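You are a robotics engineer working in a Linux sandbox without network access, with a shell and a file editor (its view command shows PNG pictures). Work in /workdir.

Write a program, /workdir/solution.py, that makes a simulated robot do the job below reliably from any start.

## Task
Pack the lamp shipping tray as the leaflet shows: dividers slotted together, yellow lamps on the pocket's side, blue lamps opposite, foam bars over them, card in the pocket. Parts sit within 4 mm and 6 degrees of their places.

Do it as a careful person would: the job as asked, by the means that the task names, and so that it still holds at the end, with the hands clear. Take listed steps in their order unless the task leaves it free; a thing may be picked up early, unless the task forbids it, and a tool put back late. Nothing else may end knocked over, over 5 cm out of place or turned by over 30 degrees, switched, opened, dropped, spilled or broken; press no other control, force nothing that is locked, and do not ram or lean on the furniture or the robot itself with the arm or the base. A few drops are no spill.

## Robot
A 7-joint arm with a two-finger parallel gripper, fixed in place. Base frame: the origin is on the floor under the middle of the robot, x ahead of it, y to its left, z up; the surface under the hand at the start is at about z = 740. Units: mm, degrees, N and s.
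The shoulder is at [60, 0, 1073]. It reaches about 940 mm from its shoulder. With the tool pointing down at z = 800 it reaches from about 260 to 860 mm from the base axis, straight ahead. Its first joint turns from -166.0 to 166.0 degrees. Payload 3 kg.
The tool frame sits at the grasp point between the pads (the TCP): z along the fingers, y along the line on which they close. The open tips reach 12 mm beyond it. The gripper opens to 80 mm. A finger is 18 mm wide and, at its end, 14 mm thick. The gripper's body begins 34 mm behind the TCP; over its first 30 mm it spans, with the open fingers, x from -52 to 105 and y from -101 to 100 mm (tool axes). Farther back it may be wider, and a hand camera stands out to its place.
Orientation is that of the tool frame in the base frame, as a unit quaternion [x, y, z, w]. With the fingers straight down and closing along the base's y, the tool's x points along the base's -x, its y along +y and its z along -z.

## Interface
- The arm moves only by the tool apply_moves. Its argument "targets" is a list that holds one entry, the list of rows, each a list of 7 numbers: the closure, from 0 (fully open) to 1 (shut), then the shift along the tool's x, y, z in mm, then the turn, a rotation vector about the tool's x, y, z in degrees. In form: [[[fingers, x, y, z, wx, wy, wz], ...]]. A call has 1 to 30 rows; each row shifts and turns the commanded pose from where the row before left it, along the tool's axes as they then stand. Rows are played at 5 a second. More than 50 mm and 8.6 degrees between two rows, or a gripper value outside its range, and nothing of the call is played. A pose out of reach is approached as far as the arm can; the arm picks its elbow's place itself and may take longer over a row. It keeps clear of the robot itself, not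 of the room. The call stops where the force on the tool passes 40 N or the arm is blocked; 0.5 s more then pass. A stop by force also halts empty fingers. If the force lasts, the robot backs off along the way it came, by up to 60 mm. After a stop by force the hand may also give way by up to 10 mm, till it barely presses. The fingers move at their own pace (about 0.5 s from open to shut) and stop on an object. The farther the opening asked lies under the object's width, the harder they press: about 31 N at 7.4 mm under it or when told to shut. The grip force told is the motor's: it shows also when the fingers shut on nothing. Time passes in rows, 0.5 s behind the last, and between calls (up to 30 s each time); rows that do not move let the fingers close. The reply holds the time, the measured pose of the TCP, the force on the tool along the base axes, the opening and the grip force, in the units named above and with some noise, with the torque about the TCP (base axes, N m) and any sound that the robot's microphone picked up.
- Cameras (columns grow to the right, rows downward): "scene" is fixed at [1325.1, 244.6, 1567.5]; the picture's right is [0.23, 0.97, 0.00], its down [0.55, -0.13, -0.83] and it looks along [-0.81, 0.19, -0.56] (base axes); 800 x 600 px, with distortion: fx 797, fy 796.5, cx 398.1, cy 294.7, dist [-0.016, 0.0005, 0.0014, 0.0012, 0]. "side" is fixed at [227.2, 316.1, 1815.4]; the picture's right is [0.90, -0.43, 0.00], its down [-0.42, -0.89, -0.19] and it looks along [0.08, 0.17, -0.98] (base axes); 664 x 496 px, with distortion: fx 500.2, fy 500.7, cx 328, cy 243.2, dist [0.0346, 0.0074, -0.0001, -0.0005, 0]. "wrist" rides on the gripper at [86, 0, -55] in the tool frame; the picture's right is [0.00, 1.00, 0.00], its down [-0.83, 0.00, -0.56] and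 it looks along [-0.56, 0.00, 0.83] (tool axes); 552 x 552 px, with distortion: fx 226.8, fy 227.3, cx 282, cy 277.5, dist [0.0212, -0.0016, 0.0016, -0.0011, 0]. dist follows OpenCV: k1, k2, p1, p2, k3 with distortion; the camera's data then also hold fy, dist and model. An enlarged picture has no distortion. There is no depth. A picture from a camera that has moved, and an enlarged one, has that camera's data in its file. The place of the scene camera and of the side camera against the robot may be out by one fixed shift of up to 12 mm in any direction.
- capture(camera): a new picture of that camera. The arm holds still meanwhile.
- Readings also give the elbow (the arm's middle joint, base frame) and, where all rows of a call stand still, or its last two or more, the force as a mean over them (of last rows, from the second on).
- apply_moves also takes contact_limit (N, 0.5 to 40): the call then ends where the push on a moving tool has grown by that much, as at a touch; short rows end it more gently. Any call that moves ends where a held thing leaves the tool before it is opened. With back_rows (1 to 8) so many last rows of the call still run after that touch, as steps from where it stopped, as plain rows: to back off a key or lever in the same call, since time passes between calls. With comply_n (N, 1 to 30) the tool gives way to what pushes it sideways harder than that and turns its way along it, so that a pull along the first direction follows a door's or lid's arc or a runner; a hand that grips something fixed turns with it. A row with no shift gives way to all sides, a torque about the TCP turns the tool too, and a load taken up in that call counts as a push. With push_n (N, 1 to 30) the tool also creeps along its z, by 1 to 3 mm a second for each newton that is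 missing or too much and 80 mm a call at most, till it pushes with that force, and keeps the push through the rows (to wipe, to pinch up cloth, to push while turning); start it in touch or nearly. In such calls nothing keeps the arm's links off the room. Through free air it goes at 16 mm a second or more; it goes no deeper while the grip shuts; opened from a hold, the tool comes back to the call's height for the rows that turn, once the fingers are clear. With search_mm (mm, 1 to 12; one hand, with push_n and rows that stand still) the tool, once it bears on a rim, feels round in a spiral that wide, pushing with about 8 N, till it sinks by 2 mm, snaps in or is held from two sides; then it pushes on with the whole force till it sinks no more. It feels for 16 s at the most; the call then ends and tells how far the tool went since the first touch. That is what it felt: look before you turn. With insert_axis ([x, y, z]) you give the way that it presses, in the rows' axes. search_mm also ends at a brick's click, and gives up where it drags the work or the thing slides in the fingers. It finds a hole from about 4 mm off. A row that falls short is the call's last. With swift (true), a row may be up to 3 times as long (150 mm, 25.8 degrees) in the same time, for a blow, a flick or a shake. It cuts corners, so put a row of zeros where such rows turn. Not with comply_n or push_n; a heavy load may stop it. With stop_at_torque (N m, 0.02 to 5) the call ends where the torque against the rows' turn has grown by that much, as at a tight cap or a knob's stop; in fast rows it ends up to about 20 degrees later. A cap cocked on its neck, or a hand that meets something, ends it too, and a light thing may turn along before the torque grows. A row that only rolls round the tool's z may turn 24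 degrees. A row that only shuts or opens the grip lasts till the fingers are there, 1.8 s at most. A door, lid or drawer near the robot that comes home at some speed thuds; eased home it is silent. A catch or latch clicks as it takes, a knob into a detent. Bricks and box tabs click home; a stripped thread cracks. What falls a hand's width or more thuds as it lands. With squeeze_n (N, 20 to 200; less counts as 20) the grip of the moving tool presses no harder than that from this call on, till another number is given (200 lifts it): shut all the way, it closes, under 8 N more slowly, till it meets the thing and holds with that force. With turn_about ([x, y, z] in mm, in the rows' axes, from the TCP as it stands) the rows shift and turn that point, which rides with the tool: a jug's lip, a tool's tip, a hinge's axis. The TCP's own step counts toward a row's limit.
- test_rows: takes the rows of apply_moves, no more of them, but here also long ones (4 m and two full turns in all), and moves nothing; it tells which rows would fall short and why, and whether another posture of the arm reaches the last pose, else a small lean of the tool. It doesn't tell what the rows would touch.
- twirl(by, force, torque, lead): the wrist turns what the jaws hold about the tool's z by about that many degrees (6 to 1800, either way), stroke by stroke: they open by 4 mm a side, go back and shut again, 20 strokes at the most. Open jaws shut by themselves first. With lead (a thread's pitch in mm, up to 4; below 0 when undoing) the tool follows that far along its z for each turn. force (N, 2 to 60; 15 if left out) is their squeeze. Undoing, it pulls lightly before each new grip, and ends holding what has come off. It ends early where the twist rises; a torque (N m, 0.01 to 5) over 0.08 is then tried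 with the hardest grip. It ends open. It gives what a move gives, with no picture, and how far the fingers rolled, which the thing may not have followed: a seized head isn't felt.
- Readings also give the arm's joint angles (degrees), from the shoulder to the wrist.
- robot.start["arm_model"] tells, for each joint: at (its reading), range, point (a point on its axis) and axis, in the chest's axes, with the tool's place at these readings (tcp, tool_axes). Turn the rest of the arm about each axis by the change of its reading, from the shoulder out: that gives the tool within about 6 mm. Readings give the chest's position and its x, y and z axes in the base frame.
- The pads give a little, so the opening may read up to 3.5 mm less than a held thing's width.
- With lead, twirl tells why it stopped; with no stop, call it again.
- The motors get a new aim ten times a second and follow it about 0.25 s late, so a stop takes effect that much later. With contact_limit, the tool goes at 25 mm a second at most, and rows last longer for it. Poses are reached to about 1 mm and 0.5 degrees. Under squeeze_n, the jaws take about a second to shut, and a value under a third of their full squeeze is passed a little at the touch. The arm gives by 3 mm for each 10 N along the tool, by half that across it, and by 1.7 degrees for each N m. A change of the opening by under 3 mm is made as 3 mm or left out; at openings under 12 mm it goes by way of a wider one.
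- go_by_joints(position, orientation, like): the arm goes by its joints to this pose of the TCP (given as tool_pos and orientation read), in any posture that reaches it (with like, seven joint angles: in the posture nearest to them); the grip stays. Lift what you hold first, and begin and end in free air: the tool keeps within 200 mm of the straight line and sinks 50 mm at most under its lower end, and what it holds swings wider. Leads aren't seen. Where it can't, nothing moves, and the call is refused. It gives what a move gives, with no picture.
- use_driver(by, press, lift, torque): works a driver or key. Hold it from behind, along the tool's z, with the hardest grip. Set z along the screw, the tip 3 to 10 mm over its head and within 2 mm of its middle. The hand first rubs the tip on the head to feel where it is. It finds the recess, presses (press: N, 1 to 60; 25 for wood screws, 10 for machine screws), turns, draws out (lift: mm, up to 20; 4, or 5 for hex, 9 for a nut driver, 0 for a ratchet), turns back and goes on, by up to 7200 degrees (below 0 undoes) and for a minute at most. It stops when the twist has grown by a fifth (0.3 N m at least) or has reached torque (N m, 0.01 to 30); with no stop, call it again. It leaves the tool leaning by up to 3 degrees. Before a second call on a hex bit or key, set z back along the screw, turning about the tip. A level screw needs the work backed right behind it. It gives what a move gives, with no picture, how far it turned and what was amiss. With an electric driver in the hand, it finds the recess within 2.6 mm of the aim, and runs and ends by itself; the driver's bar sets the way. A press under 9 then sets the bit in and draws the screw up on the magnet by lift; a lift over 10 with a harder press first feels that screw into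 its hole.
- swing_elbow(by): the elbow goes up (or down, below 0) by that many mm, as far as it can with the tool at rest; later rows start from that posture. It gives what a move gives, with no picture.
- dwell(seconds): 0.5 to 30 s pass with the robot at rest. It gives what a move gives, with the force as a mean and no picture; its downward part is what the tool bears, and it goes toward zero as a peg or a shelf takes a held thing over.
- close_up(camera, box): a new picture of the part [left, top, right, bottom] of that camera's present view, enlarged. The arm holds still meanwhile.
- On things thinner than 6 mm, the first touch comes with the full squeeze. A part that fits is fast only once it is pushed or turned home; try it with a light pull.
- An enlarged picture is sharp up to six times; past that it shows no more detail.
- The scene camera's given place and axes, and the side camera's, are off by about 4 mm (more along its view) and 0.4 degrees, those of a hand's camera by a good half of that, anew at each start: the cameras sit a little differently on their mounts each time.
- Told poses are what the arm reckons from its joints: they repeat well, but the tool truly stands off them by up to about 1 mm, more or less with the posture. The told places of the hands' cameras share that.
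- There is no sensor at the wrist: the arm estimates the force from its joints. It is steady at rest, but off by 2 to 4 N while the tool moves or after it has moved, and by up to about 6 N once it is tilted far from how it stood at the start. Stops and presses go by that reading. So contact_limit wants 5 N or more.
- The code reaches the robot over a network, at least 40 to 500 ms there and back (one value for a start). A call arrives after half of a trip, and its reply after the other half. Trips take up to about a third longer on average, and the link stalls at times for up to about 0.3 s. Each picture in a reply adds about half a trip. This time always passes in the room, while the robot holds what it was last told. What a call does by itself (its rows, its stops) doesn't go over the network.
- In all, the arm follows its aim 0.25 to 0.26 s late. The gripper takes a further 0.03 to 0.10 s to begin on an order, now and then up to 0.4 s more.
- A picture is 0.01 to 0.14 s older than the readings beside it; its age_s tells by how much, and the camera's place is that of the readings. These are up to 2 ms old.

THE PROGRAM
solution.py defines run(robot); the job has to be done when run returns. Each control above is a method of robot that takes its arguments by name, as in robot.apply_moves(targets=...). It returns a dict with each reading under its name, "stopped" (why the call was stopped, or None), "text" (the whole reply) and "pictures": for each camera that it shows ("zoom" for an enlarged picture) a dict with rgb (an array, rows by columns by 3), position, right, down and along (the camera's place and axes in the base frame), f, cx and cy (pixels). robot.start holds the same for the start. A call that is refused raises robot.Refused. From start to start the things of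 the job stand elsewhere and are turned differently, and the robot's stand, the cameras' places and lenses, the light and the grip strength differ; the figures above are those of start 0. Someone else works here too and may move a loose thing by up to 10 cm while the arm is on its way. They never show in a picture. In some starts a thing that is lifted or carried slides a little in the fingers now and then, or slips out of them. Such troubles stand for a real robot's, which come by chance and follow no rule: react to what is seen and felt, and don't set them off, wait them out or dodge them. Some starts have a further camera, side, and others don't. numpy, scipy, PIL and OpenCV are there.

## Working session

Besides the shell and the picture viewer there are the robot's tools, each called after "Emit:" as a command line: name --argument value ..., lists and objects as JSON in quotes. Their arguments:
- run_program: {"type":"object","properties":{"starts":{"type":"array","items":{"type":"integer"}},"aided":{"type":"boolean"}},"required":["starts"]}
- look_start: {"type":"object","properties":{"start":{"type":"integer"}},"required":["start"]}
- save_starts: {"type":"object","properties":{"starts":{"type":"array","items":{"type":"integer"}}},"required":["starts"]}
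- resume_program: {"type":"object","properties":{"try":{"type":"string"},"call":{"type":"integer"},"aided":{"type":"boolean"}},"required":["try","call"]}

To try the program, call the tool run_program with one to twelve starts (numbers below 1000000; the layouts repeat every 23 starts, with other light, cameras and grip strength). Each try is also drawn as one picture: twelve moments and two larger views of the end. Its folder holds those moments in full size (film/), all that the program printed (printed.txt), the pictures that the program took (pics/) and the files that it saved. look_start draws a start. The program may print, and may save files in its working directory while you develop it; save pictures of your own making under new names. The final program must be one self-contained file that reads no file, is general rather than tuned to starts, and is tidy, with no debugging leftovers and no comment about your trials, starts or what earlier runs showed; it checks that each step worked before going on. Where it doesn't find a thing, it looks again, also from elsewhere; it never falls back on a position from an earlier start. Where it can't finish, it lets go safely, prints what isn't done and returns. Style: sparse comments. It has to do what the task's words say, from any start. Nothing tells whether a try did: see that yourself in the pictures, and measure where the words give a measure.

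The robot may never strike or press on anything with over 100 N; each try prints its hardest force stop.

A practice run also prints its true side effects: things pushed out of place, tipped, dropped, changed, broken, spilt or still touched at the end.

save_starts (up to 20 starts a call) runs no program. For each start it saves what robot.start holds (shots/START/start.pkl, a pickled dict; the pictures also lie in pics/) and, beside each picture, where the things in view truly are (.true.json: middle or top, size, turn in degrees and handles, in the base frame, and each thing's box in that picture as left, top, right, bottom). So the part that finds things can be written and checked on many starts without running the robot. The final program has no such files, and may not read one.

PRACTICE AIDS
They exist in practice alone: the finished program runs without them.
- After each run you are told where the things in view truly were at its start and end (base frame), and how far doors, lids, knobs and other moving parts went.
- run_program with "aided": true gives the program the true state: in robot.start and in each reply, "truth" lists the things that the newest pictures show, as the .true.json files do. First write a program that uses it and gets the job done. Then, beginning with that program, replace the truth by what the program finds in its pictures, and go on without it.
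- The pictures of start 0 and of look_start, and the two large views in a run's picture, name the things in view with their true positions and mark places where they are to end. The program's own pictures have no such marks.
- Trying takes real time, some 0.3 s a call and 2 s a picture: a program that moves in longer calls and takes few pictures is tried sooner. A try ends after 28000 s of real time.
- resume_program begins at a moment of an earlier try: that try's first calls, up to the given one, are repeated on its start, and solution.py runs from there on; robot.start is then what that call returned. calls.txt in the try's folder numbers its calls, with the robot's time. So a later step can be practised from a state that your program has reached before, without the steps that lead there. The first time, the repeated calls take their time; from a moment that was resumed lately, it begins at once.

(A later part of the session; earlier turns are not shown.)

View /workdir/v/scene0.png

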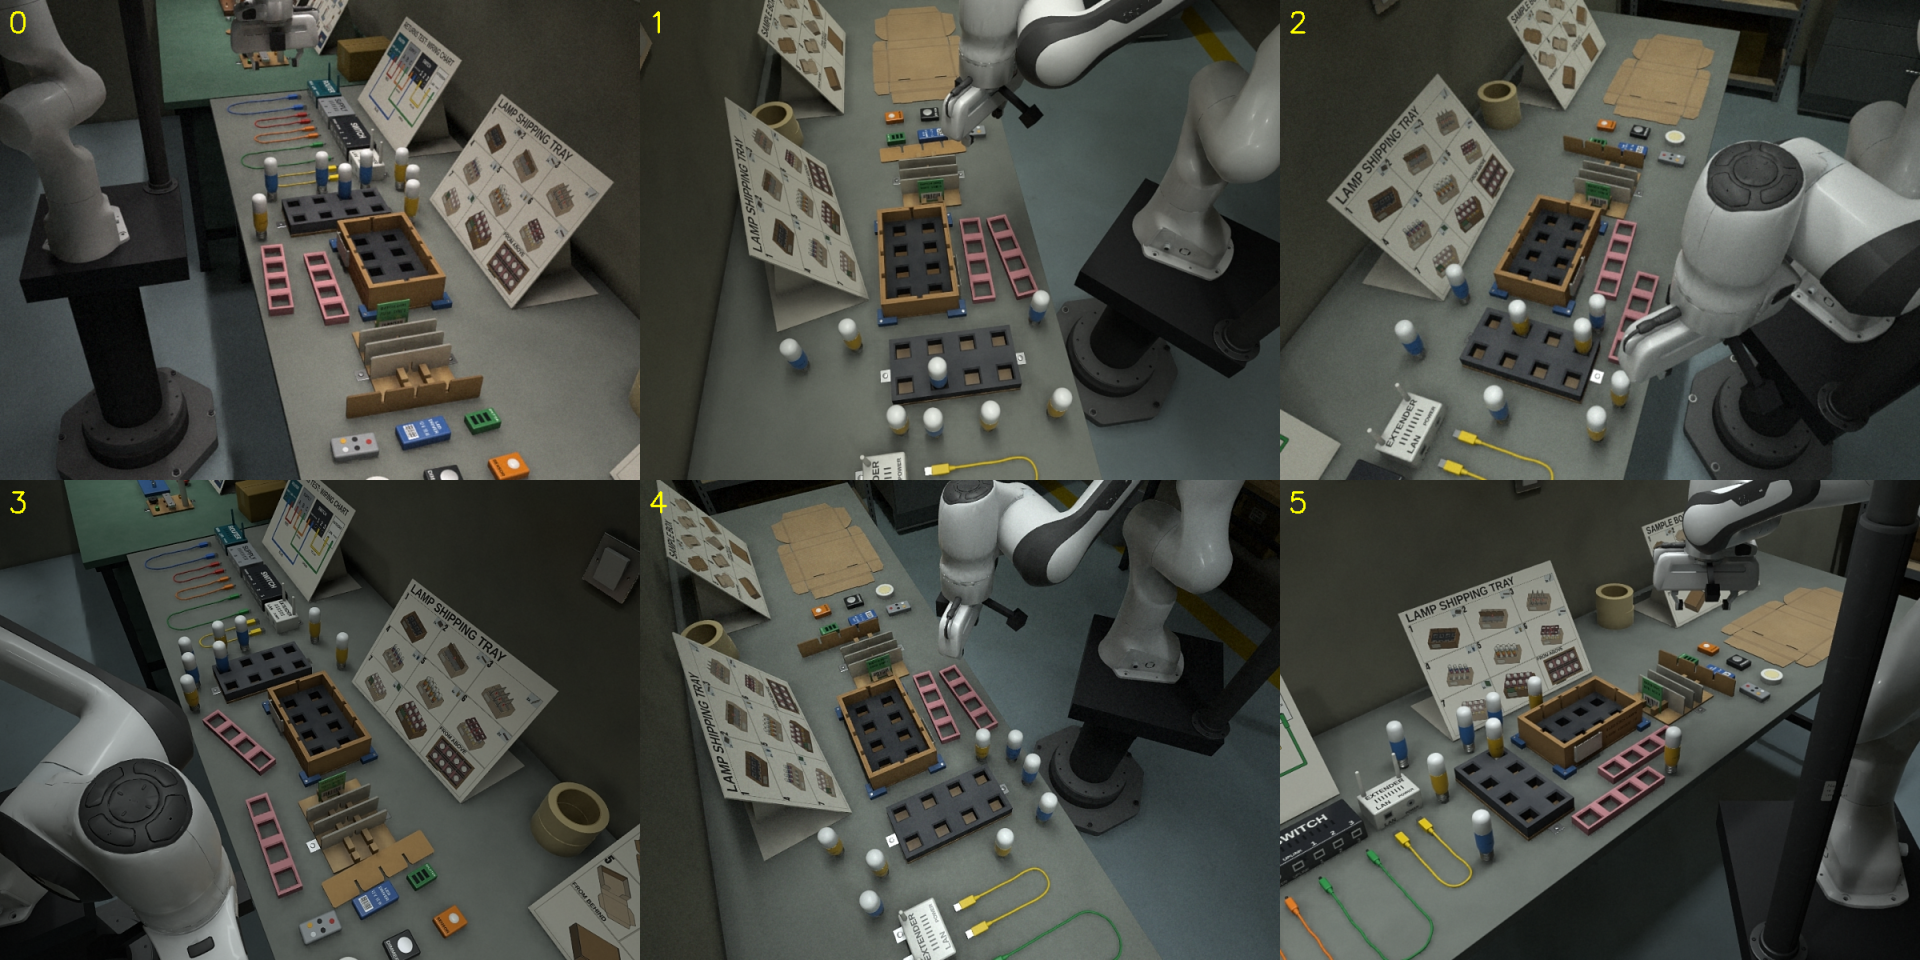

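View /workdir/v/scene1.png

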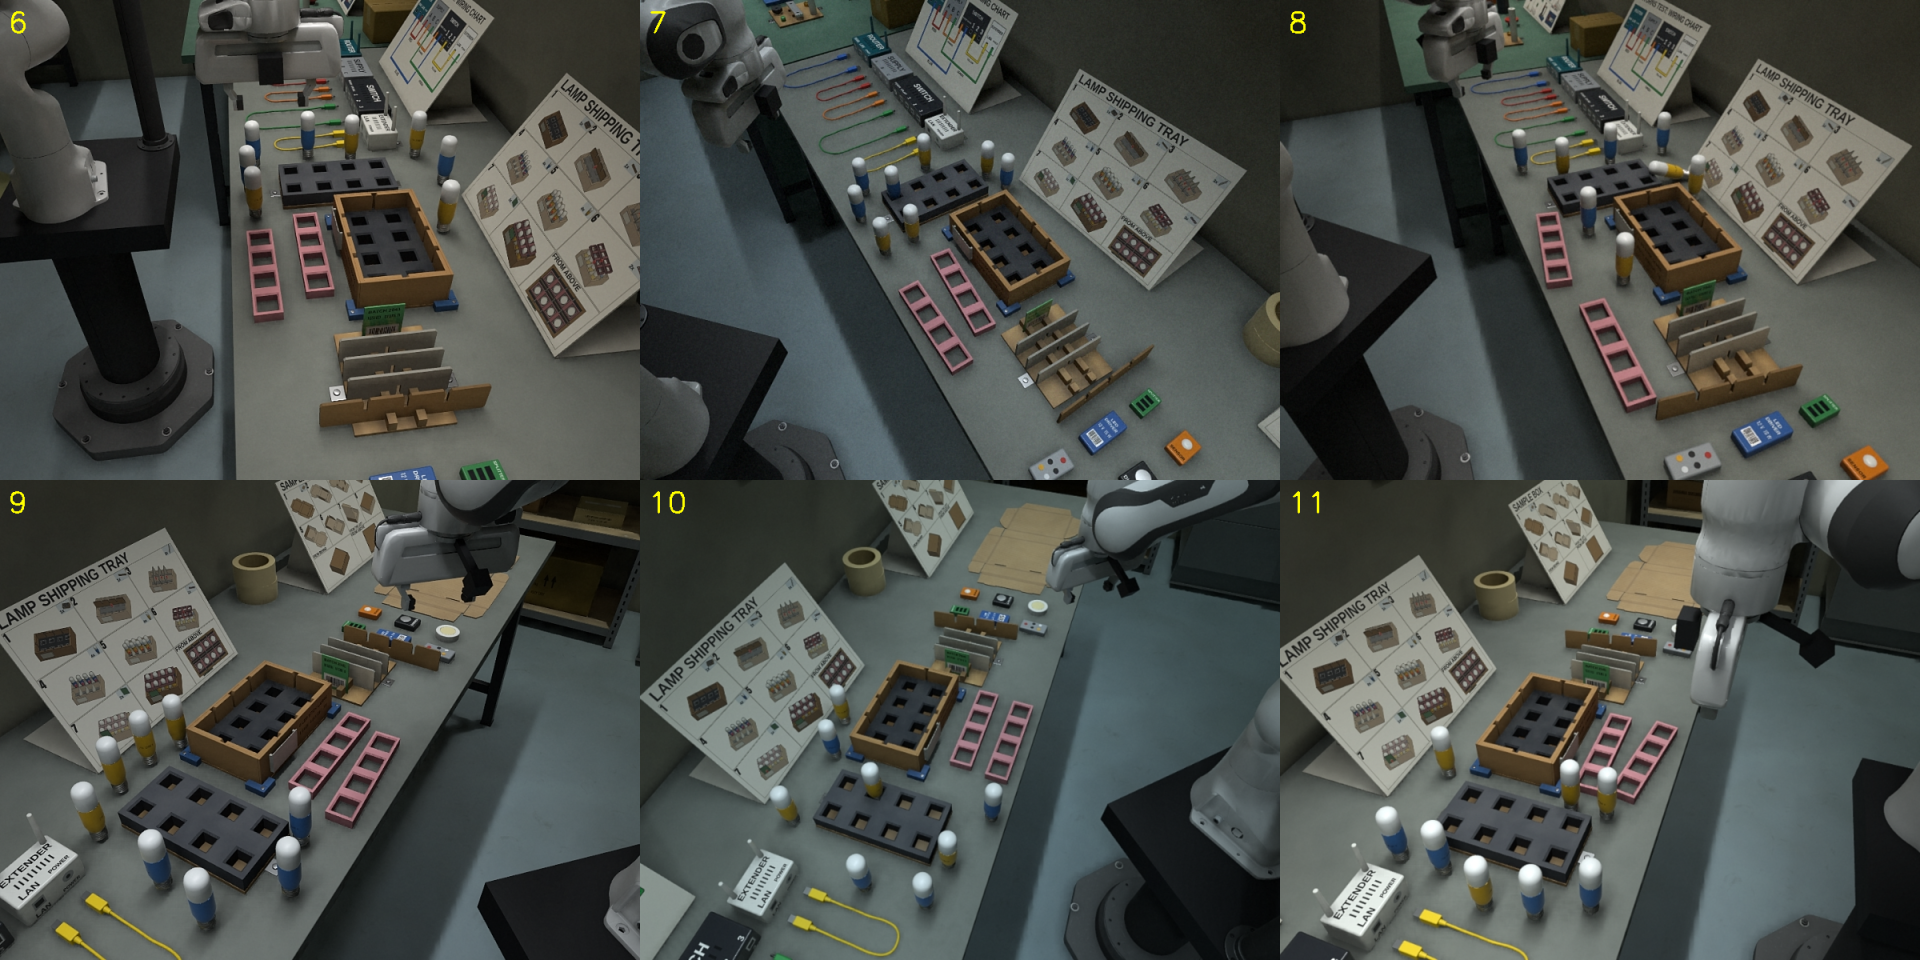

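View /workdir/v/scene2.png

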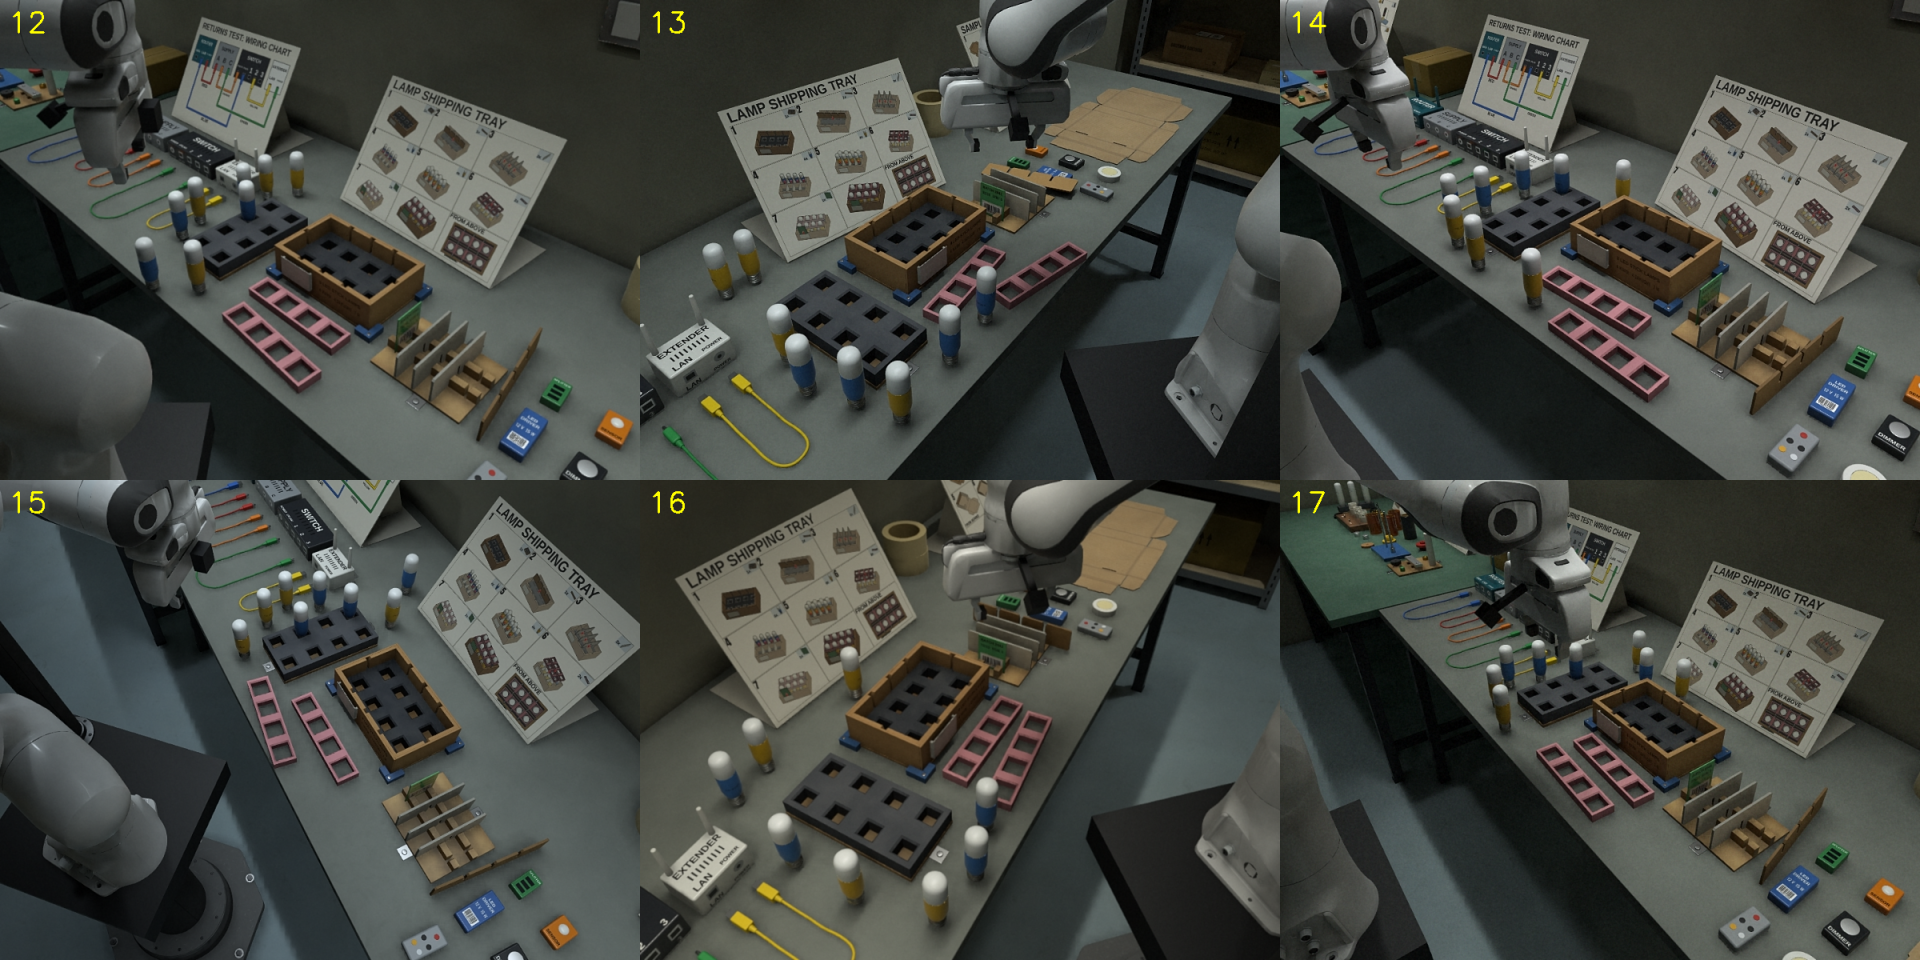

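View /workdir/v/scene3.png

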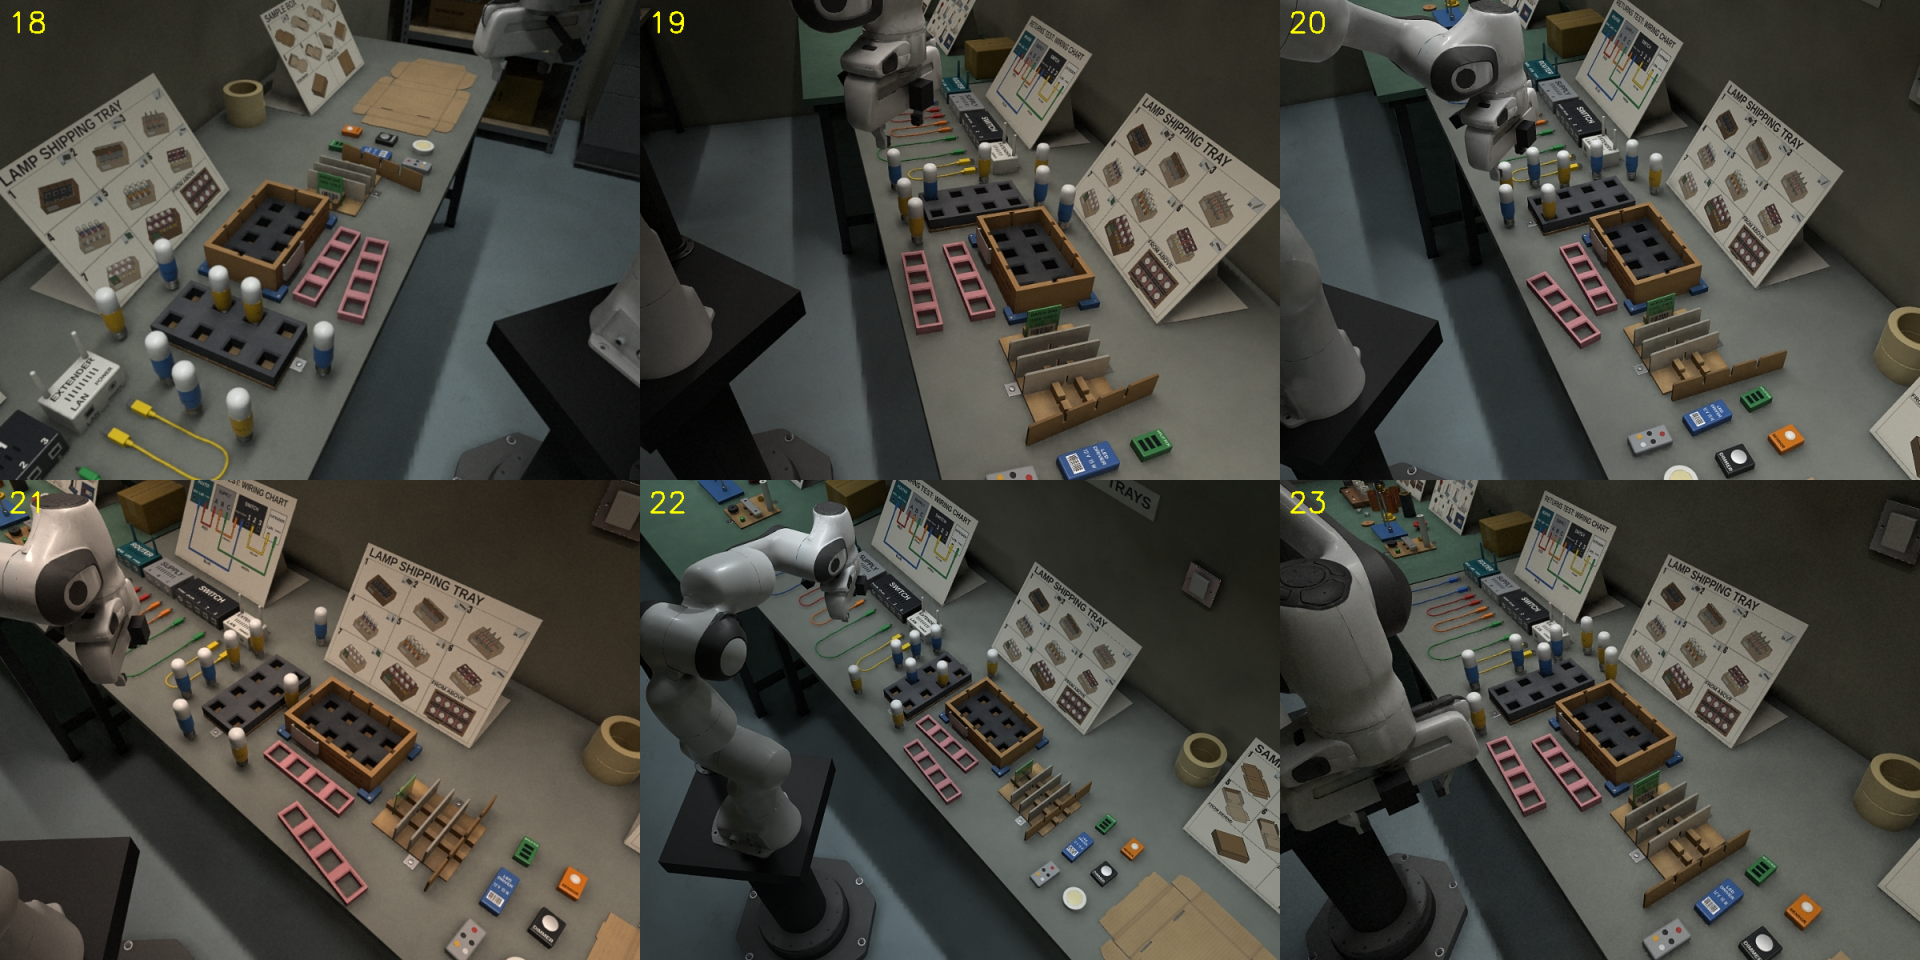

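```bash
cd /workdir; cat > dev/tr.py <<'E'
import json,glob,sys
def truth(s):
    out={}
    for f in glob.glob(f'/workdir/shots/{s}/pics/*.true.json'):
        for t in json.load(open(f))['things']:
            out[(t['name'],tuple(t['centre']))]=t
    return sorted(out.values(),key=lambda t:t['name'])
if __name__=='__main__':
  for s in range(40):
    T=truth(s)
    o=[]
    for t in T:
        n=t['name']
        if 'lamp' in n and t.get('tilt')==0 and t['foot_top_z'][0] in(740,748): continue
        if 'short' in n and t.get('tilt')==0 and t['foot_top_z'][0]==746: continue
        if 'size' not in t: o.append(n); continue
        o.append(f"{n[:9]} {[int(x) for x in t['centre']]} y{t['yaw']:.0f} t{t['tilt']} z{[int(x) for x in t['foot_top_z']]}"+('' if t.get('tilt')==0 else str(t['size'])))
    print(s,len(T),' | '.join(o))
E
python3 dev/tr.py
```

```text
0 16 green bat [499, 570, 783] y90 t0 z[746, 821] | long divi [669, 552, 765] y88 t0 z[740, 790] | pink foam [291, 392, 749] y175 t0 z[740, 758] | pink foam [341, 483, 749] y-1 t0 z[740, 758] | yellow lead
1 16 green bat [544, 262, 783] y45 t0 z[746, 821] | long divi [676, 139, 742] y48 t90 z[740, 744][227.0, 4.0, 50.0] | pink foam [304, 278, 749] y-37 t0 z[740, 758] | pink foam [360, 332, 749] y-45 t0 z[740, 758]
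2 16 green bat [473, 333, 783] y45 t0 z[746, 821] | long divi [632, 236, 765] y42 t0 z[740, 790] | pink foam [163, 409, 749] y-46 t0 z[740, 758] | pink foam [312, 370, 749] y-42 t0 z[740, 758] | yellow lead
3 16 green bat [670, -99, 783] y0 t0 z[746, 821] | long divi [684, -276, 745] y3 t97 z[740, 750][227.0, 4.0, 50.0] | pink foam [518, -144, 749] y87 t0 z[740, 758] | pink foam [538, 125, 749] y110 t0 z[740, 758] | remote [535, -327, 748] y-93 t0 z[740, 756]
4 16 green bat [650, 298, 783] y45 t0 z[746, 821] | long divi [811, 218, 765] y46 t0 z[740, 790] | pink foam [417, 291, 749] y-41 t0 z[740, 758] | pink foam [484, 339, 749] y-49 t0 z[740, 758]
5 16 green bat [473, 333, 783] y45 t0 z[746, 821] | long divi [603, 216, 765] y50 t0 z[740, 790] | pink foam [160, 412, 749] y-46 t0 z[740, 758] | pink foam [302, 364, 749] y-46 t0 z[740, 758] | remote [539, 76, 748] y-48 t0 z[740, 756]
6 16 green bat [499, 570, 783] y90 t0 z[746, 821] | long divi [631, 570, 771] y90 t0 z[746, 796] | pink foam [330, 401, 749] y1 t0 z[740, 758] | pink foam [290, 491, 749] y0 t0 z[740, 758]
7 15 green bat [650, 368, 783] y45 t0 z[746, 821] | long divi [792, 274, 765] y48 t0 z[740, 790] | pink foam [454, 317, 749] y137 t0 z[740, 758] | pink foam [487, 411, 749] y131 t0 z[740, 758]
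8 16 green bat [685, 262, 783] y45 t0 z[746, 821] | long divi [774, 122, 765] y39 t0 z[740, 790] | pink foam [379, 324, 749] y-56 t0 z[740, 758] | pink foam [587, 137, 749] y-46 t0 z[740, 758] | yellow lead | yellow st [517, 658, 772] y125 t66 z[729, 814][32.0, 32.0, 114.0]
9 16 green bat [650, 298, 783] y45 t0 z[746, 821] | long divi [740, 146, 765] y46 t0 z[740, 790] | pink foam [398, 317, 749] y-41 t0 z[740, 758] | pink foam [468, 355, 749] y-45 t0 z[740, 758]
10 16 green bat [614, 333, 783] y45 t0 z[746, 821] | long divi [740, 221, 765] y49 t0 z[740, 790] | pink foam [379, 316, 749] y-45 t0 z[740, 758] | pink foam [442, 369, 749] y136 t0 z[740, 758] | remote [680, 76, 748] y-48 t0 z[740, 756]
11 15 green bat [720, -149, 783] y0 t0 z[746, 821] | long divi [744, -322, 765] y8 t0 z[740, 790] | pink foam [557, 24, 749] y-99 t0 z[740, 758] | pink foam [639, 30, 749] y-90 t0 z[740, 758]
12 15 green bat [473, 333, 783] y45 t0 z[746, 821] | long divi [620, 238, 765] y52 t0 z[740, 790] | pink foam [244, 329, 749] y-49 t0 z[740, 758] | pink foam [289, 402, 749] y-45 t0 z[740, 758]
13 16 green bat [544, 262, 783] y45 t0 z[746, 821] | long divi [681, 149, 754] y53 t85 z[742, 767][227.0, 4.0, 50.0] | pink foam [343, 207, 749] y123 t0 z[740, 758] | pink foam [336, 347, 749] y-40 t0 z[740, 758]
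14 16 green bat [670, -149, 783] y0 t0 z[746, 821] | long divi [662, -316, 765] y-5 t0 z[740, 790] | pink foam [493, -85, 749] y-91 t0 z[740, 758] | pink foam [568, 13, 749] y-87 t0 z[740, 758] | yellow lead
15 16 green bat [544, 262, 783] y45 t0 z[746, 821] | long divi [690, 159, 765] y40 t0 z[740, 790] | pink foam [216, 329, 749] y127 t0 z[740, 758] | pink foam [333, 325, 749] y-45 t0 z[740, 758] | yellow lead
16 16 green bat [544, 262, 783] y45 t0 z[746, 821] | long divi [637, 169, 771] y45 t0 z[746, 796] | pink foam [302, 287, 749] y-39 t0 z[740, 758] | pink foam [360, 332, 749] y-45 t0 z[740, 758]
17 16 green bat [670, -149, 783] y0 t0 z[746, 821] | long divi [726, -317, 765] y12 t0 z[740, 790] | pink foam [508, 22, 749] y-93 t0 z[740, 758] | pink foam [587, 6, 749] y-93 t0 z[740, 758]
18 16 green bat [579, 368, 783] y45 t0 z[746, 821] | long divi [648, 212, 765] y32 t0 z[740, 790] | pink foam [332, 391, 749] y142 t0 z[740, 758] | pink foam [390, 442, 749] y-46 t0 z[740, 758] | remote [645, 112, 748] y-48 t0 z[740, 756]
19 16 green bat [614, 333, 783] y45 t0 z[746, 821] | long divi [741, 231, 765] y53 t0 z[740, 790] | pink foam [368, 331, 749] y-48 t0 z[740, 758] | pink foam [431, 402, 749] y-45 t0 z[740, 758]
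20 16 green bat [579, 368, 783] y45 t0 z[746, 821] | long divi [739, 281, 765] y41 t0 z[740, 790] | pink foam [383, 334, 749] y-34 t0 z[740, 758] | pink foam [395, 438, 749] y-45 t0 z[740, 758]
21 16 green bat [685, 262, 783] y45 t0 z[746, 821] | long divi [779, 169, 771] y45 t0 z[746, 796] | pink foam [521, 171, 749] y125 t0 z[740, 758] | pink foam [501, 332, 749] y-45 t0 z[740, 758] | yellow lead
22 16 green bat [685, 192, 783] y45 t0 z[746, 821] | long divi [779, 98, 771] y45 t0 z[746, 796] | pink foam [442, 196, 749] y-49 t0 z[740, 758] | pink foam [470, 289, 749] y-42 t0 z[740, 758] | yellow lead
23 16 green bat [499, 570, 783] y90 t0 z[746, 821] | long divi [669, 552, 765] y88 t0 z[740, 790] | pink foam [291, 392, 749] y175 t0 z[740, 758] | pink foam [341, 483, 749] y-1 t0 z[740, 758] | remote [727, 435, 748] y-3 t0 z[740, 756]
24 16 green bat [544, 262, 783] y45 t0 z[746, 821] | long divi [676, 139, 742] y48 t90 z[740, 744][227.0, 4.0, 50.0] | pink foam [304, 278, 749] y-37 t0 z[740, 758] | pink foam [360, 332, 749] y-45 t0 z[740, 758] | yellow lead
25 16 green bat [473, 333, 783] y45 t0 z[746, 821] | long divi [632, 236, 765] y42 t0 z[740, 790] | pink foam [163, 409, 749] y-46 t0 z[740, 758] | pink foam [312, 370, 749] y-42 t0 z[740, 758]
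26 16 green bat [670, -99, 783] y0 t0 z[746, 821] | long divi [684, -276, 745] y3 t97 z[740, 750][227.0, 4.0, 50.0] | pink foam [518, -143, 749] y87 t0 z[740, 758] | pink foam [538, 125, 749] y110 t0 z[740, 758] | remote [535, -327, 748] y-93 t0 z[740, 756]
27 15 green bat [650, 298, 783] y45 t0 z[746, 821] | long divi [811, 218, 765] y46 t0 z[740, 790] | pink foam [417, 291, 749] y-41 t0 z[740, 758] | pink foam [484, 339, 749] y-49 t0 z[740, 758]
28 16 green bat [473, 333, 783] y45 t0 z[746, 821] | long divi [603, 216, 765] y50 t0 z[740, 790] | pink foam [160, 412, 749] y-46 t0 z[740, 758] | pink foam [302, 364, 749] y-46 t0 z[740, 758]
29 16 green bat [499, 570, 783] y90 t0 z[746, 821] | long divi [631, 570, 771] y90 t0 z[746, 796] | pink foam [330, 401, 749] y1 t0 z[740, 758] | pink foam [290, 491, 749] y0 t0 z[740, 758] | yellow lead
30 15 green bat [650, 368, 783] y45 t0 z[746, 821] | long divi [792, 274, 765] y48 t0 z[740, 790] | pink foam [454, 317, 749] y137 t0 z[740, 758] | pink foam [487, 411, 749] y131 t0 z[740, 758]
31 16 green bat [685, 262, 783] y45 t0 z[746, 821] | long divi [774, 122, 765] y39 t0 z[740, 790] | pink foam [379, 324, 749] y-56 t0 z[740, 758] | pink foam [587, 137, 749] y-46 t0 z[740, 758] | yellow st [517, 658, 772] y125 t66 z[729, 814][32.0, 32.0, 114.0]
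32 16 green bat [650, 298, 783] y45 t0 z[746, 821] | long divi [740, 146, 765] y46 t0 z[740, 790] | pink foam [398, 317, 749] y-41 t0 z[740, 758] | pink foam [468, 355, 749] y-45 t0 z[740, 758]
33 16 green bat [614, 333, 783] y45 t0 z[746, 821] | long divi [740, 221, 765] y49 t0 z[740, 790] | pink foam [379, 316, 749] y-45 t0 z[740, 758] | pink foam [442, 369, 749] y136 t0 z[740, 758] | remote [680, 76, 748] y-48 t0 z[740, 756]
34 15 green bat [720, -149, 783] y0 t0 z[746, 821] | long divi [744, -322, 765] y8 t0 z[740, 790] | pink foam [558, 24, 749] y-99 t0 z[740, 758] | pink foam [639, 30, 749] y-90 t0 z[740, 758]
35 16 green bat [473, 333, 783] y45 t0 z[746, 821] | long divi [620, 238, 765] y52 t0 z[740, 790] | pink foam [244, 329, 749] y-49 t0 z[740, 758] | pink foam [289, 402, 749] y-45 t0 z[740, 758]
36 16 green bat [544, 262, 783] y45 t0 z[746, 821] | long divi [681, 149, 754] y53 t85 z[742, 767][227.0, 4.0, 50.0] | pink foam [343, 207, 749] y123 t0 z[740, 758] | pink foam [336, 347, 749] y-40 t0 z[740, 758] | remote [610, 6, 748] y-48 t0 z[740, 756]
37 16 green bat [670, -149, 783] y0 t0 z[746, 821] | long divi [662, -316, 765] y-5 t0 z[740, 790] | pink foam [493, -85, 749] y-91 t0 z[740, 758] | pink foam [568, 13, 749] y-87 t0 z[740, 758]
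38 16 green bat [544, 262, 783] y45 t0 z[746, 821] | long divi [690, 159, 765] y40 t0 z[740, 790] | pink foam [216, 329, 749] y127 t0 z[740, 758] | pink foam [333, 325, 749] y-45 t0 z[740, 758]
39 16 green bat [544, 262, 783] y45 t0 z[746, 821] | long divi [637, 169, 771] y45 t0 z[746, 796] | pink foam [302, 287, 749] y-39 t0 z[740, 758] | pink foam [360, 332, 749] y-45 t0 z[740, 758]
```

```bash
cd /workdir; cat > solution.py <<'E'
import numpy as np, pickle
from scipy.spatial.transform import Rotation as Rot
def run(robot):
    print([m for m in dir(robot) if not m.startswith('_')])
    print(robot.start.get('truth'))
    r=robot.close_up(camera='scene',box=[540,110,780,390])
    print(r.keys(), r['text'])
    for k,p in r['pictures'].items(): print(k,{a:(b if a!='rgb' else b.shape) for a,b in p.items()})
    r=robot.close_up(camera='side',box=[80,0,340,170])
    r=robot.close_up(camera='scene',box=[400,240,590,410])
    r=robot.close_up(camera='scene',box=[420,360,620,530])
    r=robot.close_up(camera='side',box=[220,130,390,260])
    r=robot.close_up(camera='side',box=[360,95,510,215])
    r=robot.close_up(camera='scene',box=[300,170,480,310])
    r=robot.close_up(camera='scene',box=[310,290,470,410])
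    r=robot.apply_moves(targets=[[[0,0,0,0,0,0,0]]])
    print(r.keys(), r['text'])
    for k,p in r['pictures'].items(): print(k,{a:(b if a!='rgb' else b.shape) for a,b in p.items()})
    r=robot.test_rows(targets=[[[0,-500,0,0,0,0,0],[0,-500,0,0,0,0,0]]])
    print(r)
E
```

```text
(no output)
```

Emit:
run_program --starts '[0]' --aided true

```text
start 0: the program ran to its end; ended at 3 s after 10 calls; force stops 0; side effects: none; picture: runs/003_start0/film.png
truly, at the start (base frame, mm): long divider middle [669.0, 552.0, 765.0], turned 88.0 degrees; short divider middle [532.0, 570.0, 771.0], turned 90.0 degrees; short divider middle [565.0, 570.0, 771.0], turned 90.0 degrees; short divider middle [598.0, 570.0, 771.0], turned 90.0 degrees; green batch card middle [499.0, 570.0, 783.0], turned 90.0 degrees; yellow stick lamp middle [148.0, 733.0, 797.0], turned -103.0 degrees; yellow stick lamp middle [-9.0, 763.0, 797.0], turned -6.0 degrees; yellow stick lamp middle [129.0, 386.0, 797.0], turned 116.0 degrees; yellow stick lamp middle [81.0, 758.0, 797.0], turned 162.0 degrees; pink foam bar middle [291.0, 392.0, 749.0], turned 175.0 degrees; blue stick lamp middle [-35.0, 566.0, 797.0], turned 39.0 degrees; blue stick lamp middle [-19.0, 675.0, 797.0], turned 0.0 degrees; blue stick lamp middle [52.0, 601.0, 805.0], turned 0.0 degrees; blue stick lamp middle [-34.0, 439.0, 797.0], turned -53.0 degrees; pink foam bar middle [341.0, 483.0, 749.0], turned -1.0 degrees; yellow lead middle [-115.0, 518.0, 743.0]
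truly, at the end (base frame, mm): long divider middle [669.0, 552.0, 765.0], turned 88.0 degrees; short divider middle [532.0, 570.0, 771.0], turned 90.0 degrees; short divider middle [565.0, 570.0, 771.0], turned 90.0 degrees; short divider middle [598.0, 570.0, 771.0], turned 90.0 degrees; green batch card middle [499.0, 570.0, 783.0], turned 90.0 degrees; yellow stick lamp middle [148.0, 733.0, 797.0], turned -103.0 degrees; yellow stick lamp middle [-9.0, 763.0, 797.0], turned -6.0 degrees; yellow stick lamp middle [129.0, 386.0, 797.0], turned 116.0 degrees; yellow stick lamp middle [81.0, 758.0, 797.0], turned 162.0 degrees; pink foam bar middle [291.0, 392.0, 749.0], turned 175.0 degrees; blue stick lamp middle [-35.0, 566.0, 797.0], turned 39.0 degrees; blue stick lamp middle [-19.0, 675.0, 797.0], turned 0.0 degrees; blue stick lamp middle [52.0, 601.0, 805.0], turned 0.0 degrees; blue stick lamp middle [-34.0, 439.0, 797.0], turned -53.0 degrees; pink foam bar middle [341.0, 483.0, 749.0], turned -1.0 degrees; yellow lead middle [-115.0, 518.0, 743.0]
 'row 2 (row 2: the arm is stretched; short by 193.0 mm and 0.0 degrees; no clear posture reaches the last pose from here)', 'truth': [{'name': 'long divider', 'centre': [669.0, 552.0, 765.0], 'size': [227.0, 4.0, 50.0], 'yaw': 88.0, 'tilt': 0, 'foot_top_z': [740.0, 790.0]}, {'name': 'short divider', 'centre': [532.0, 570.0, 771.0], 'size': [143.0, 4.0, 50.0], 'yaw': 90.0, 'tilt': 0, 'foot_top_z': [746.0, 796.0]}, {'name': 'short divider', 'centre': [565.0, 570.0, 771.0], 'size': [143.0, 4.0, 50.0], 'yaw': 90.0, 'tilt': 0, 'foot_top_z': [746.0, 796.0]}, {'name': 'short divider', 'centre': [598.0, 570.0, 771.0], 'size': [143.0, 4.0, 50.0], 'yaw': 90.0, 'tilt': 0, 'foot_top_z': [746.0, 796.0]}, {'name': 'green batch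 card', 'centre': [499.0, 570.0, 783.0], 'size': [60.0, 2.0, 75.0], 'yaw': 90.0, 'tilt': 0, 'foot_top_z': [746.0, 821.0]}, {'name': 'yellow stick lamp', 'centre': [148.0, 733.0, 797.0], 'size': [32.0, 32.0, 114.0], 'yaw': -103.0, 'tilt': 0, 'foot_top_z': [740.0, 854.0]}, {'name': 'yellow stick lamp', 'centre': [-9.0, 763.0, 797.0], 'size': [32.0, 32.0, 114.0], 'yaw': -6.0, 'tilt': 0, 'foot_top_z': [740.0, 854.0]}, {'name': 'yellow stick lamp', 'centre': [129.0, 386.0, 797.0], 'size': [32.0, 32.0, 114.0], 'yaw': 116.0, 'tilt': 0, 'foot_top_z': [740.0, 854.0]}, {'name': 'yellow stick lamp', 'centre': [81.0, 758.0, 797.0], 'size': [32.0, 32.0, 114.0], 'yaw': 162.0, 'tilt': 0, 'foot_top_z': [740.0, 854.0]}, {'name': 'pink foam bar', 'centre': [291.0, 392.0, 749.0], 'size': [212.0, 47.0, 18.0], 'yaw': 175.0, 'tilt': 0, 'foot_top_z': [740.0, 758.0]}, {'name': 'blue stick lamp', 'centre': [-35.0, 566.0, 797.0], 'size': [32.0, 32.0, 114.0], 'yaw': 39.0, 'tilt': 0, 'foot_top_z': [740.0, 854.0]}, {'name': 'blue stick lamp', 'centre': [-19.0, 675.0, 797.0], 'size': [32.0, 32.0, 114.0], 'yaw': 0.0, 'tilt': 0, 'foot_top_z': [740.0, 854.0]}, {'name': 'blue stick lamp', 'centre': [52.0, 601.0, 805.0], 'size': [32.0, 32.0, 114.0], 'yaw': 0.0, 'tilt': 0, 'foot_top_z': [748.0, 862.0]}, {'name': 'blue stick lamp', 'centre': [-34.0, 439.0, 797.0], 'size': [32.0, 32.0, 114.0], 'yaw': -53.0, 'tilt': 0, 'foot_top_z': [740.0, 854.0]}, {'name': 'pink foam bar', 'centre': [341.0, 483.0, 749.0], 'size': [212.0, 47.0, 18.0], 'yaw': -1.0, 'tilt': 0, 'foot_top_z': [740.0, 758.0]}, {'name': 'yellow lead', 'centre': [-115.0, 518.0, 743.0], 'corners': [[-131.0, 460.0, 742.0], [-94.0, 462.0, 742.0], [-90.0, 592.0, 746.0], [-140.0, 592.0, 746.0]], 'top_z': 746.0}], 'pictures': {}}
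```

```bash
cd /workdir; ls -R runs/003_start0 | head -60; cut -c1-900 runs/003_start0/printed.txt; cat runs/003_start0/calls.txt
```

```text
runs/003_start0:
calls.txt
film
film.png
pics
printed.txt
solution.py

runs/003_start0/film:
00_0s.png
01_0s.png
02_0s.png
03_0s.png
04_0s.png
05_0s.png
06_3s.png
07_3s.png
08_3s.png
09_3s.png
10_3s.png
11_3s.png

runs/003_start0/pics:
000_scene.json
000_scene.png
000_side.json
000_side.png
000_wrist.json
000_wrist.png
001_zoom.json
001_zoom.png
002_zoom.json
002_zoom.png
003_zoom.json
003_zoom.png
004_zoom.json
004_zoom.png
005_zoom.json
005_zoom.png
006_zoom.json
006_zoom.png
007_zoom.json
007_zoom.png
008_zoom.json
008_zoom.png
['Refused', 'start']
[{'name': 'long divider', 'centre': [669.0, 552.0, 765.0], 'size': [227.0, 4.0, 50.0], 'yaw': 88.0, 'tilt': 0, 'foot_top_z': [740.0, 790.0]}, {'name': 'short divider', 'centre': [532.0, 570.0, 771.0], 'size': [143.0, 4.0, 50.0], 'yaw': 90.0, 'tilt': 0, 'foot_top_z': [746.0, 796.0]}, {'name': 'short divider', 'centre': [565.0, 570.0, 771.0], 'size': [143.0, 4.0, 50.0], 'yaw': 90.0, 'tilt': 0, 'foot_top_z': [746.0, 796.0]}, {'name': 'short divider', 'centre': [598.0, 570.0, 771.0], 'size': [143.0, 4.0, 50.0], 'yaw': 90.0, 'tilt': 0, 'foot_top_z': [746.0, 796.0]}, {'name': 'green batch card', 'centre': [499.0, 570.0, 783.0], 'size': [60.0, 2.0, 75.0], 'yaw': 90.0, 'tilt': 0, 'foot_top_z': [746.0, 821.0]}, {'name': 'yellow stick lamp', 'centre': [148.0, 733.0, 797.0], 'size': [32.0, 32.0, 114.0], 'yaw': -103.0, 'tilt': 0, 'foot_top_z': [740.0, 854.0]}, {'name': 'yellow stick lamp', 'centre':
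dict_keys(['stopped', 'text', '2.14 times; it has an f, cx and cy of its own', 'truth', 'pictures']) 2.14 times; it has an f, cx and cy of its own
zoom {'position': array([1325.1,  244.6, 1567.5]), 'right': array([0.2285, 0.9736, 0.    ]), 'down': array([ 0.5463, -0.1282, -0.8278]), 'along': array([-0.8059,  0.1891, -0.5611]), 'f': 1704.8, 'cx': -83.0, 'cy': 397.6, 'age_s': 0.099, 'rgb': (602, 800, 3)}
dict_keys(['stopped', 'text', 'time_s', 'tool_pos', 'orientation', 'wrist_force', 'mean force', 'moment', 'grip_width', 'grip_force', 'joint angles', 'elbow', "joints allow a turn about the tool's z of", 'chest position', 'chest axes', 'truth', 'pictures']) time_s: 3.0
tool_pos: [-125.5, 476.5, 1053.5]
orientation: [0.001, 1.0, -0.001, 0.0]
wrist_force: [0.0, 0.0, 0.0]
mean force: [0.03, 0.02, -0.01]
moment: [0.01, -0.01, -0.03]
grip_width: 80.1
grip_force: 0.0
joint angles: [54.8, -8.9, 54.9, 127.1, 8.5, 58.4, 104.9]
elbow: [4.2, 37.0, 1392.9]
joints allow a turn about the tool's z of: [10.0, -310.0]
chest position: [0.1, -0.1, 1072.9]
chest axes: [[1.0, 0.0, 0.0], [0.0, 1.0, 0.0], [0.0, 0.0, 1.0]]
{'stopped': None, 'text': 'would fall short: row 2 (row 2: the arm is stretched; short by 193.0 mm and 0.0 degrees; no clear posture reaches the last pose from here)', 'would fall short': 'row 2 (row 2: the arm is stretched; short by 193.0 mm and 0.0 degrees; no clear posture reaches the last pose from here)', 'truth': [{'name': 'long divider', 'centre': [669.0, 552.0, 765.0], 'size': [227.0, 4.0, 50.0], 'yaw': 88.0, 'tilt': 0, 'foot_top_z': [740.0, 790.0]}, {'name': 'short divider', 'centre': [532.0, 570.0, 771.0], 'size': [143.0, 4.0, 50.0], 'yaw': 90.0, 'tilt': 0, 'foot_top_z': [746.0, 796.0]}, {'name': 'short divider', 'centre': [565.0, 570.0, 771.0], 'size': [143.0, 4.0, 50.0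], 'yaw': 90.0, 'tilt': 0, 'foot_top_z': [746.0, 796.0]}, {'name': 'short divider', 'centre': [598.0, 570.0, 771.0], 'size': [143.0, 4.0, 50.0], 'yaw': 90.0, 'tilt': 0, 'foot_top_z': [746.0, 796.0]}, {'name': 'g
1 0.1 s close_up
2 0.4 s close_up
3 0.7 s close_up
4 1.0 s close_up
5 1.2 s close_up
6 1.5 s close_up
7 1.8 s close_up
8 2.1 s close_up
9 3.0 s apply_moves
10 3.2 s test_rows
```

View /workdir/runs/003_start0/film.png

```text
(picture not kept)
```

View /workdir/runs/003_start0/pics/002_zoom.png

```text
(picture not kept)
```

View /workdir/runs/003_start0/pics/003_zoom.png

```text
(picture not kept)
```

View /workdir/runs/003_start0/pics/004_zoom.png

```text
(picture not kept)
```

View /workdir/runs/003_start0/pics/005_zoom.png

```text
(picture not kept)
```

```bash
cd /workdir; cat > dev/base.py <<'E'
import numpy as np, pickle, cv2, time
from scipy.spatial.transform import Rotation as Rot

def down(yaw):
    """Fingers down; yaw is the heading (deg) of the tool's x."""
    c,s=np.cos(np.radians(yaw)),np.sin(np.radians(yaw))
    return np.array([[c,s,0],[s,-c,0],[0,0,-1.]])

class Arm:
    def __init__(s,robot):
        s.robot=robot; s.r=robot.start; s.grip=0.; s.n=0; s.log=[]
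    @property
    def p(s): return np.array(s.r['tool_pos'],float)
    @property
    def R(s): return Rot.from_quat(s.r['orientation']).as_matrix()
    def rows(s,p,R,step=45,turn=8,via=None):
        p0,R0=s.p,s.R
        rv=Rot.from_matrix(R0.T@R).as_rotvec()
        if via is not None:
            rv=via
        n=int(max(1,np.ceil(np.linalg.norm(p-p0)/step),np.ceil(np.degrees(np.linalg.norm(rv))/turn)))
        out=[];Rk=R0
        for k in range(n):
            out.append([s.grip,*(Rk.T@(p-p0)/n),*np.degrees(rv/n)])
            Rk=Rk@Rot.from_rotvec(rv/n).as_matrix()
        return [[float(x) for x in r] for r in out]
    def play(s,rows,**kw):
        for i in range(0,len(rows),30):
            s.r=s.robot.apply_moves(targets=[rows[i:i+30]],**kw)
            if s.r['stopped']: print('STOP',s.r['stopped']); break
        return s.r
    def go(s,p,R,**kw):
        p=np.array(p,float)
        rv=Rot.from_matrix(s.R.T@R).as_rotvec()
        via=None
        if abs(rv[2])>0.3 and np.hypot(rv[0],rv[1])<0.05:
            j7=s.r['joint angles'][6]+np.degrees(rv[2])+np.degrees(np.arctan2(p[1],p[0]-60)-np.arctan2(s.p[1],s.p[0]-60))
            if j7>125: via=rv-[0,0,2*np.pi]
            if j7<-215: via=rv+[0,0,2*np.pi]
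        s.play(s.rows(p,R,via=via),**kw)
        e=s.p-p; a=Rot.from_matrix(R.T@s.R).as_rotvec(degrees=True)
        print('go',p.round(1),'err',e.round(2),a.round(2),'j',s.r['joint angles'],'F',s.r['wrist_force'],'t',s.r['time_s'])
    def keep(s,name,pic):
        d=dict(pic); d['tool_pos']=s.p; d['orientation']=s.r['orientation']; d['joints']=s.r['joint angles']; d['grip']=s.r['grip_width']
        ok,b=cv2.imencode('.png',d['rgb'][...,::-1]); d['png']=b.tobytes(); del d['rgb']
        pickle.dump(d,open(f'{name}.pkl','wb'))
    def shot(s,name,cam='wrist',box=None):
        if box is None: pic=s.robot.capture(camera=cam)['pictures'][cam]
        else: pic=s.robot.close_up(camera=cam,box=[int(b) for b in box])['pictures']['zoom']
        s.keep(name,pic); return pic
    def zoom_at(s,name,P,zoom):
        q=s.R.T@(np.array(P,float)-s.p)-[86,0,-55]
        x,y,z=q[1],-.8269*q[0]-.5624*q[2],-.5624*q[0]+.8269*q[2]
        u,v=282+227*x/z,277.5+227*y/z
        h=276/zoom
        u=np.clip(u,h,552-h);v=np.clip(v,h,552-h)
        return s.shot(name,'wrist',[u-h,v-h,u+h,v+h])
E
cat > dev/ex1.py <<'E'
def run(robot):
    a=Arm(robot)
    T=np.array([320,610,790.])
    t0=time.time()
    k=0
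    for yaw,back,z in [(270,0,1050),(270,-40,960),(180,-40,1000),(90,-40,1000),(0,-40,1000),(135,-100,1000),(225,60,980)]:
        R=down(yaw)
        p=np.array([T[0],T[1],z])+R[:,0]*back
        a.go(p,R)
        a.shot(f'w{k}')
        a.zoom_at(f'z{k}',T,2.0)
        k+=1
    print(time.time()-t0)
    a.go([560,570,960],down(180)); a.shot('s0'); a.zoom_at('sz0',[580,570,770],2)
    a.go([560,570,960],down(270)); a.shot('s1'); a.zoom_at('sz1',[580,570,770],2)
    a.go([700,570,920],down(360)); a.shot('s2'); a.zoom_at('sz2',[620,570,770],1.8)
    a.go([330,480,960],down(270)); a.shot('b0'); a.zoom_at('bz0',[330,470,758],2)
    a.go([280,520,930],down(270)); a.shot('b1'); a.zoom_at('bz1',[270,540,790],4)
    a.go([129,440,930],down(270)); a.shot('l0'); a.zoom_at('lz0',[129,386,800],3)
    a.go([300,640,1000],down(270)); a.shot('f0'); a.zoom_at('fz0',[330,860,850],2)
    a.grip=1.; a.play([[1,0,0,0,0,0,0]]*4); a.shot('g0'); a.zoom_at('gz0',a.p,3); print(a.r['text'])
    a.grip=.5; a.play([[.5,0,0,0,0,0,0]]*4); a.zoom_at('gz1',a.p,2); print(a.r['text'])
    a.shot('sc','scene')
E
cat dev/base.py dev/ex1.py > solution.py
```

```text
(no output)
```

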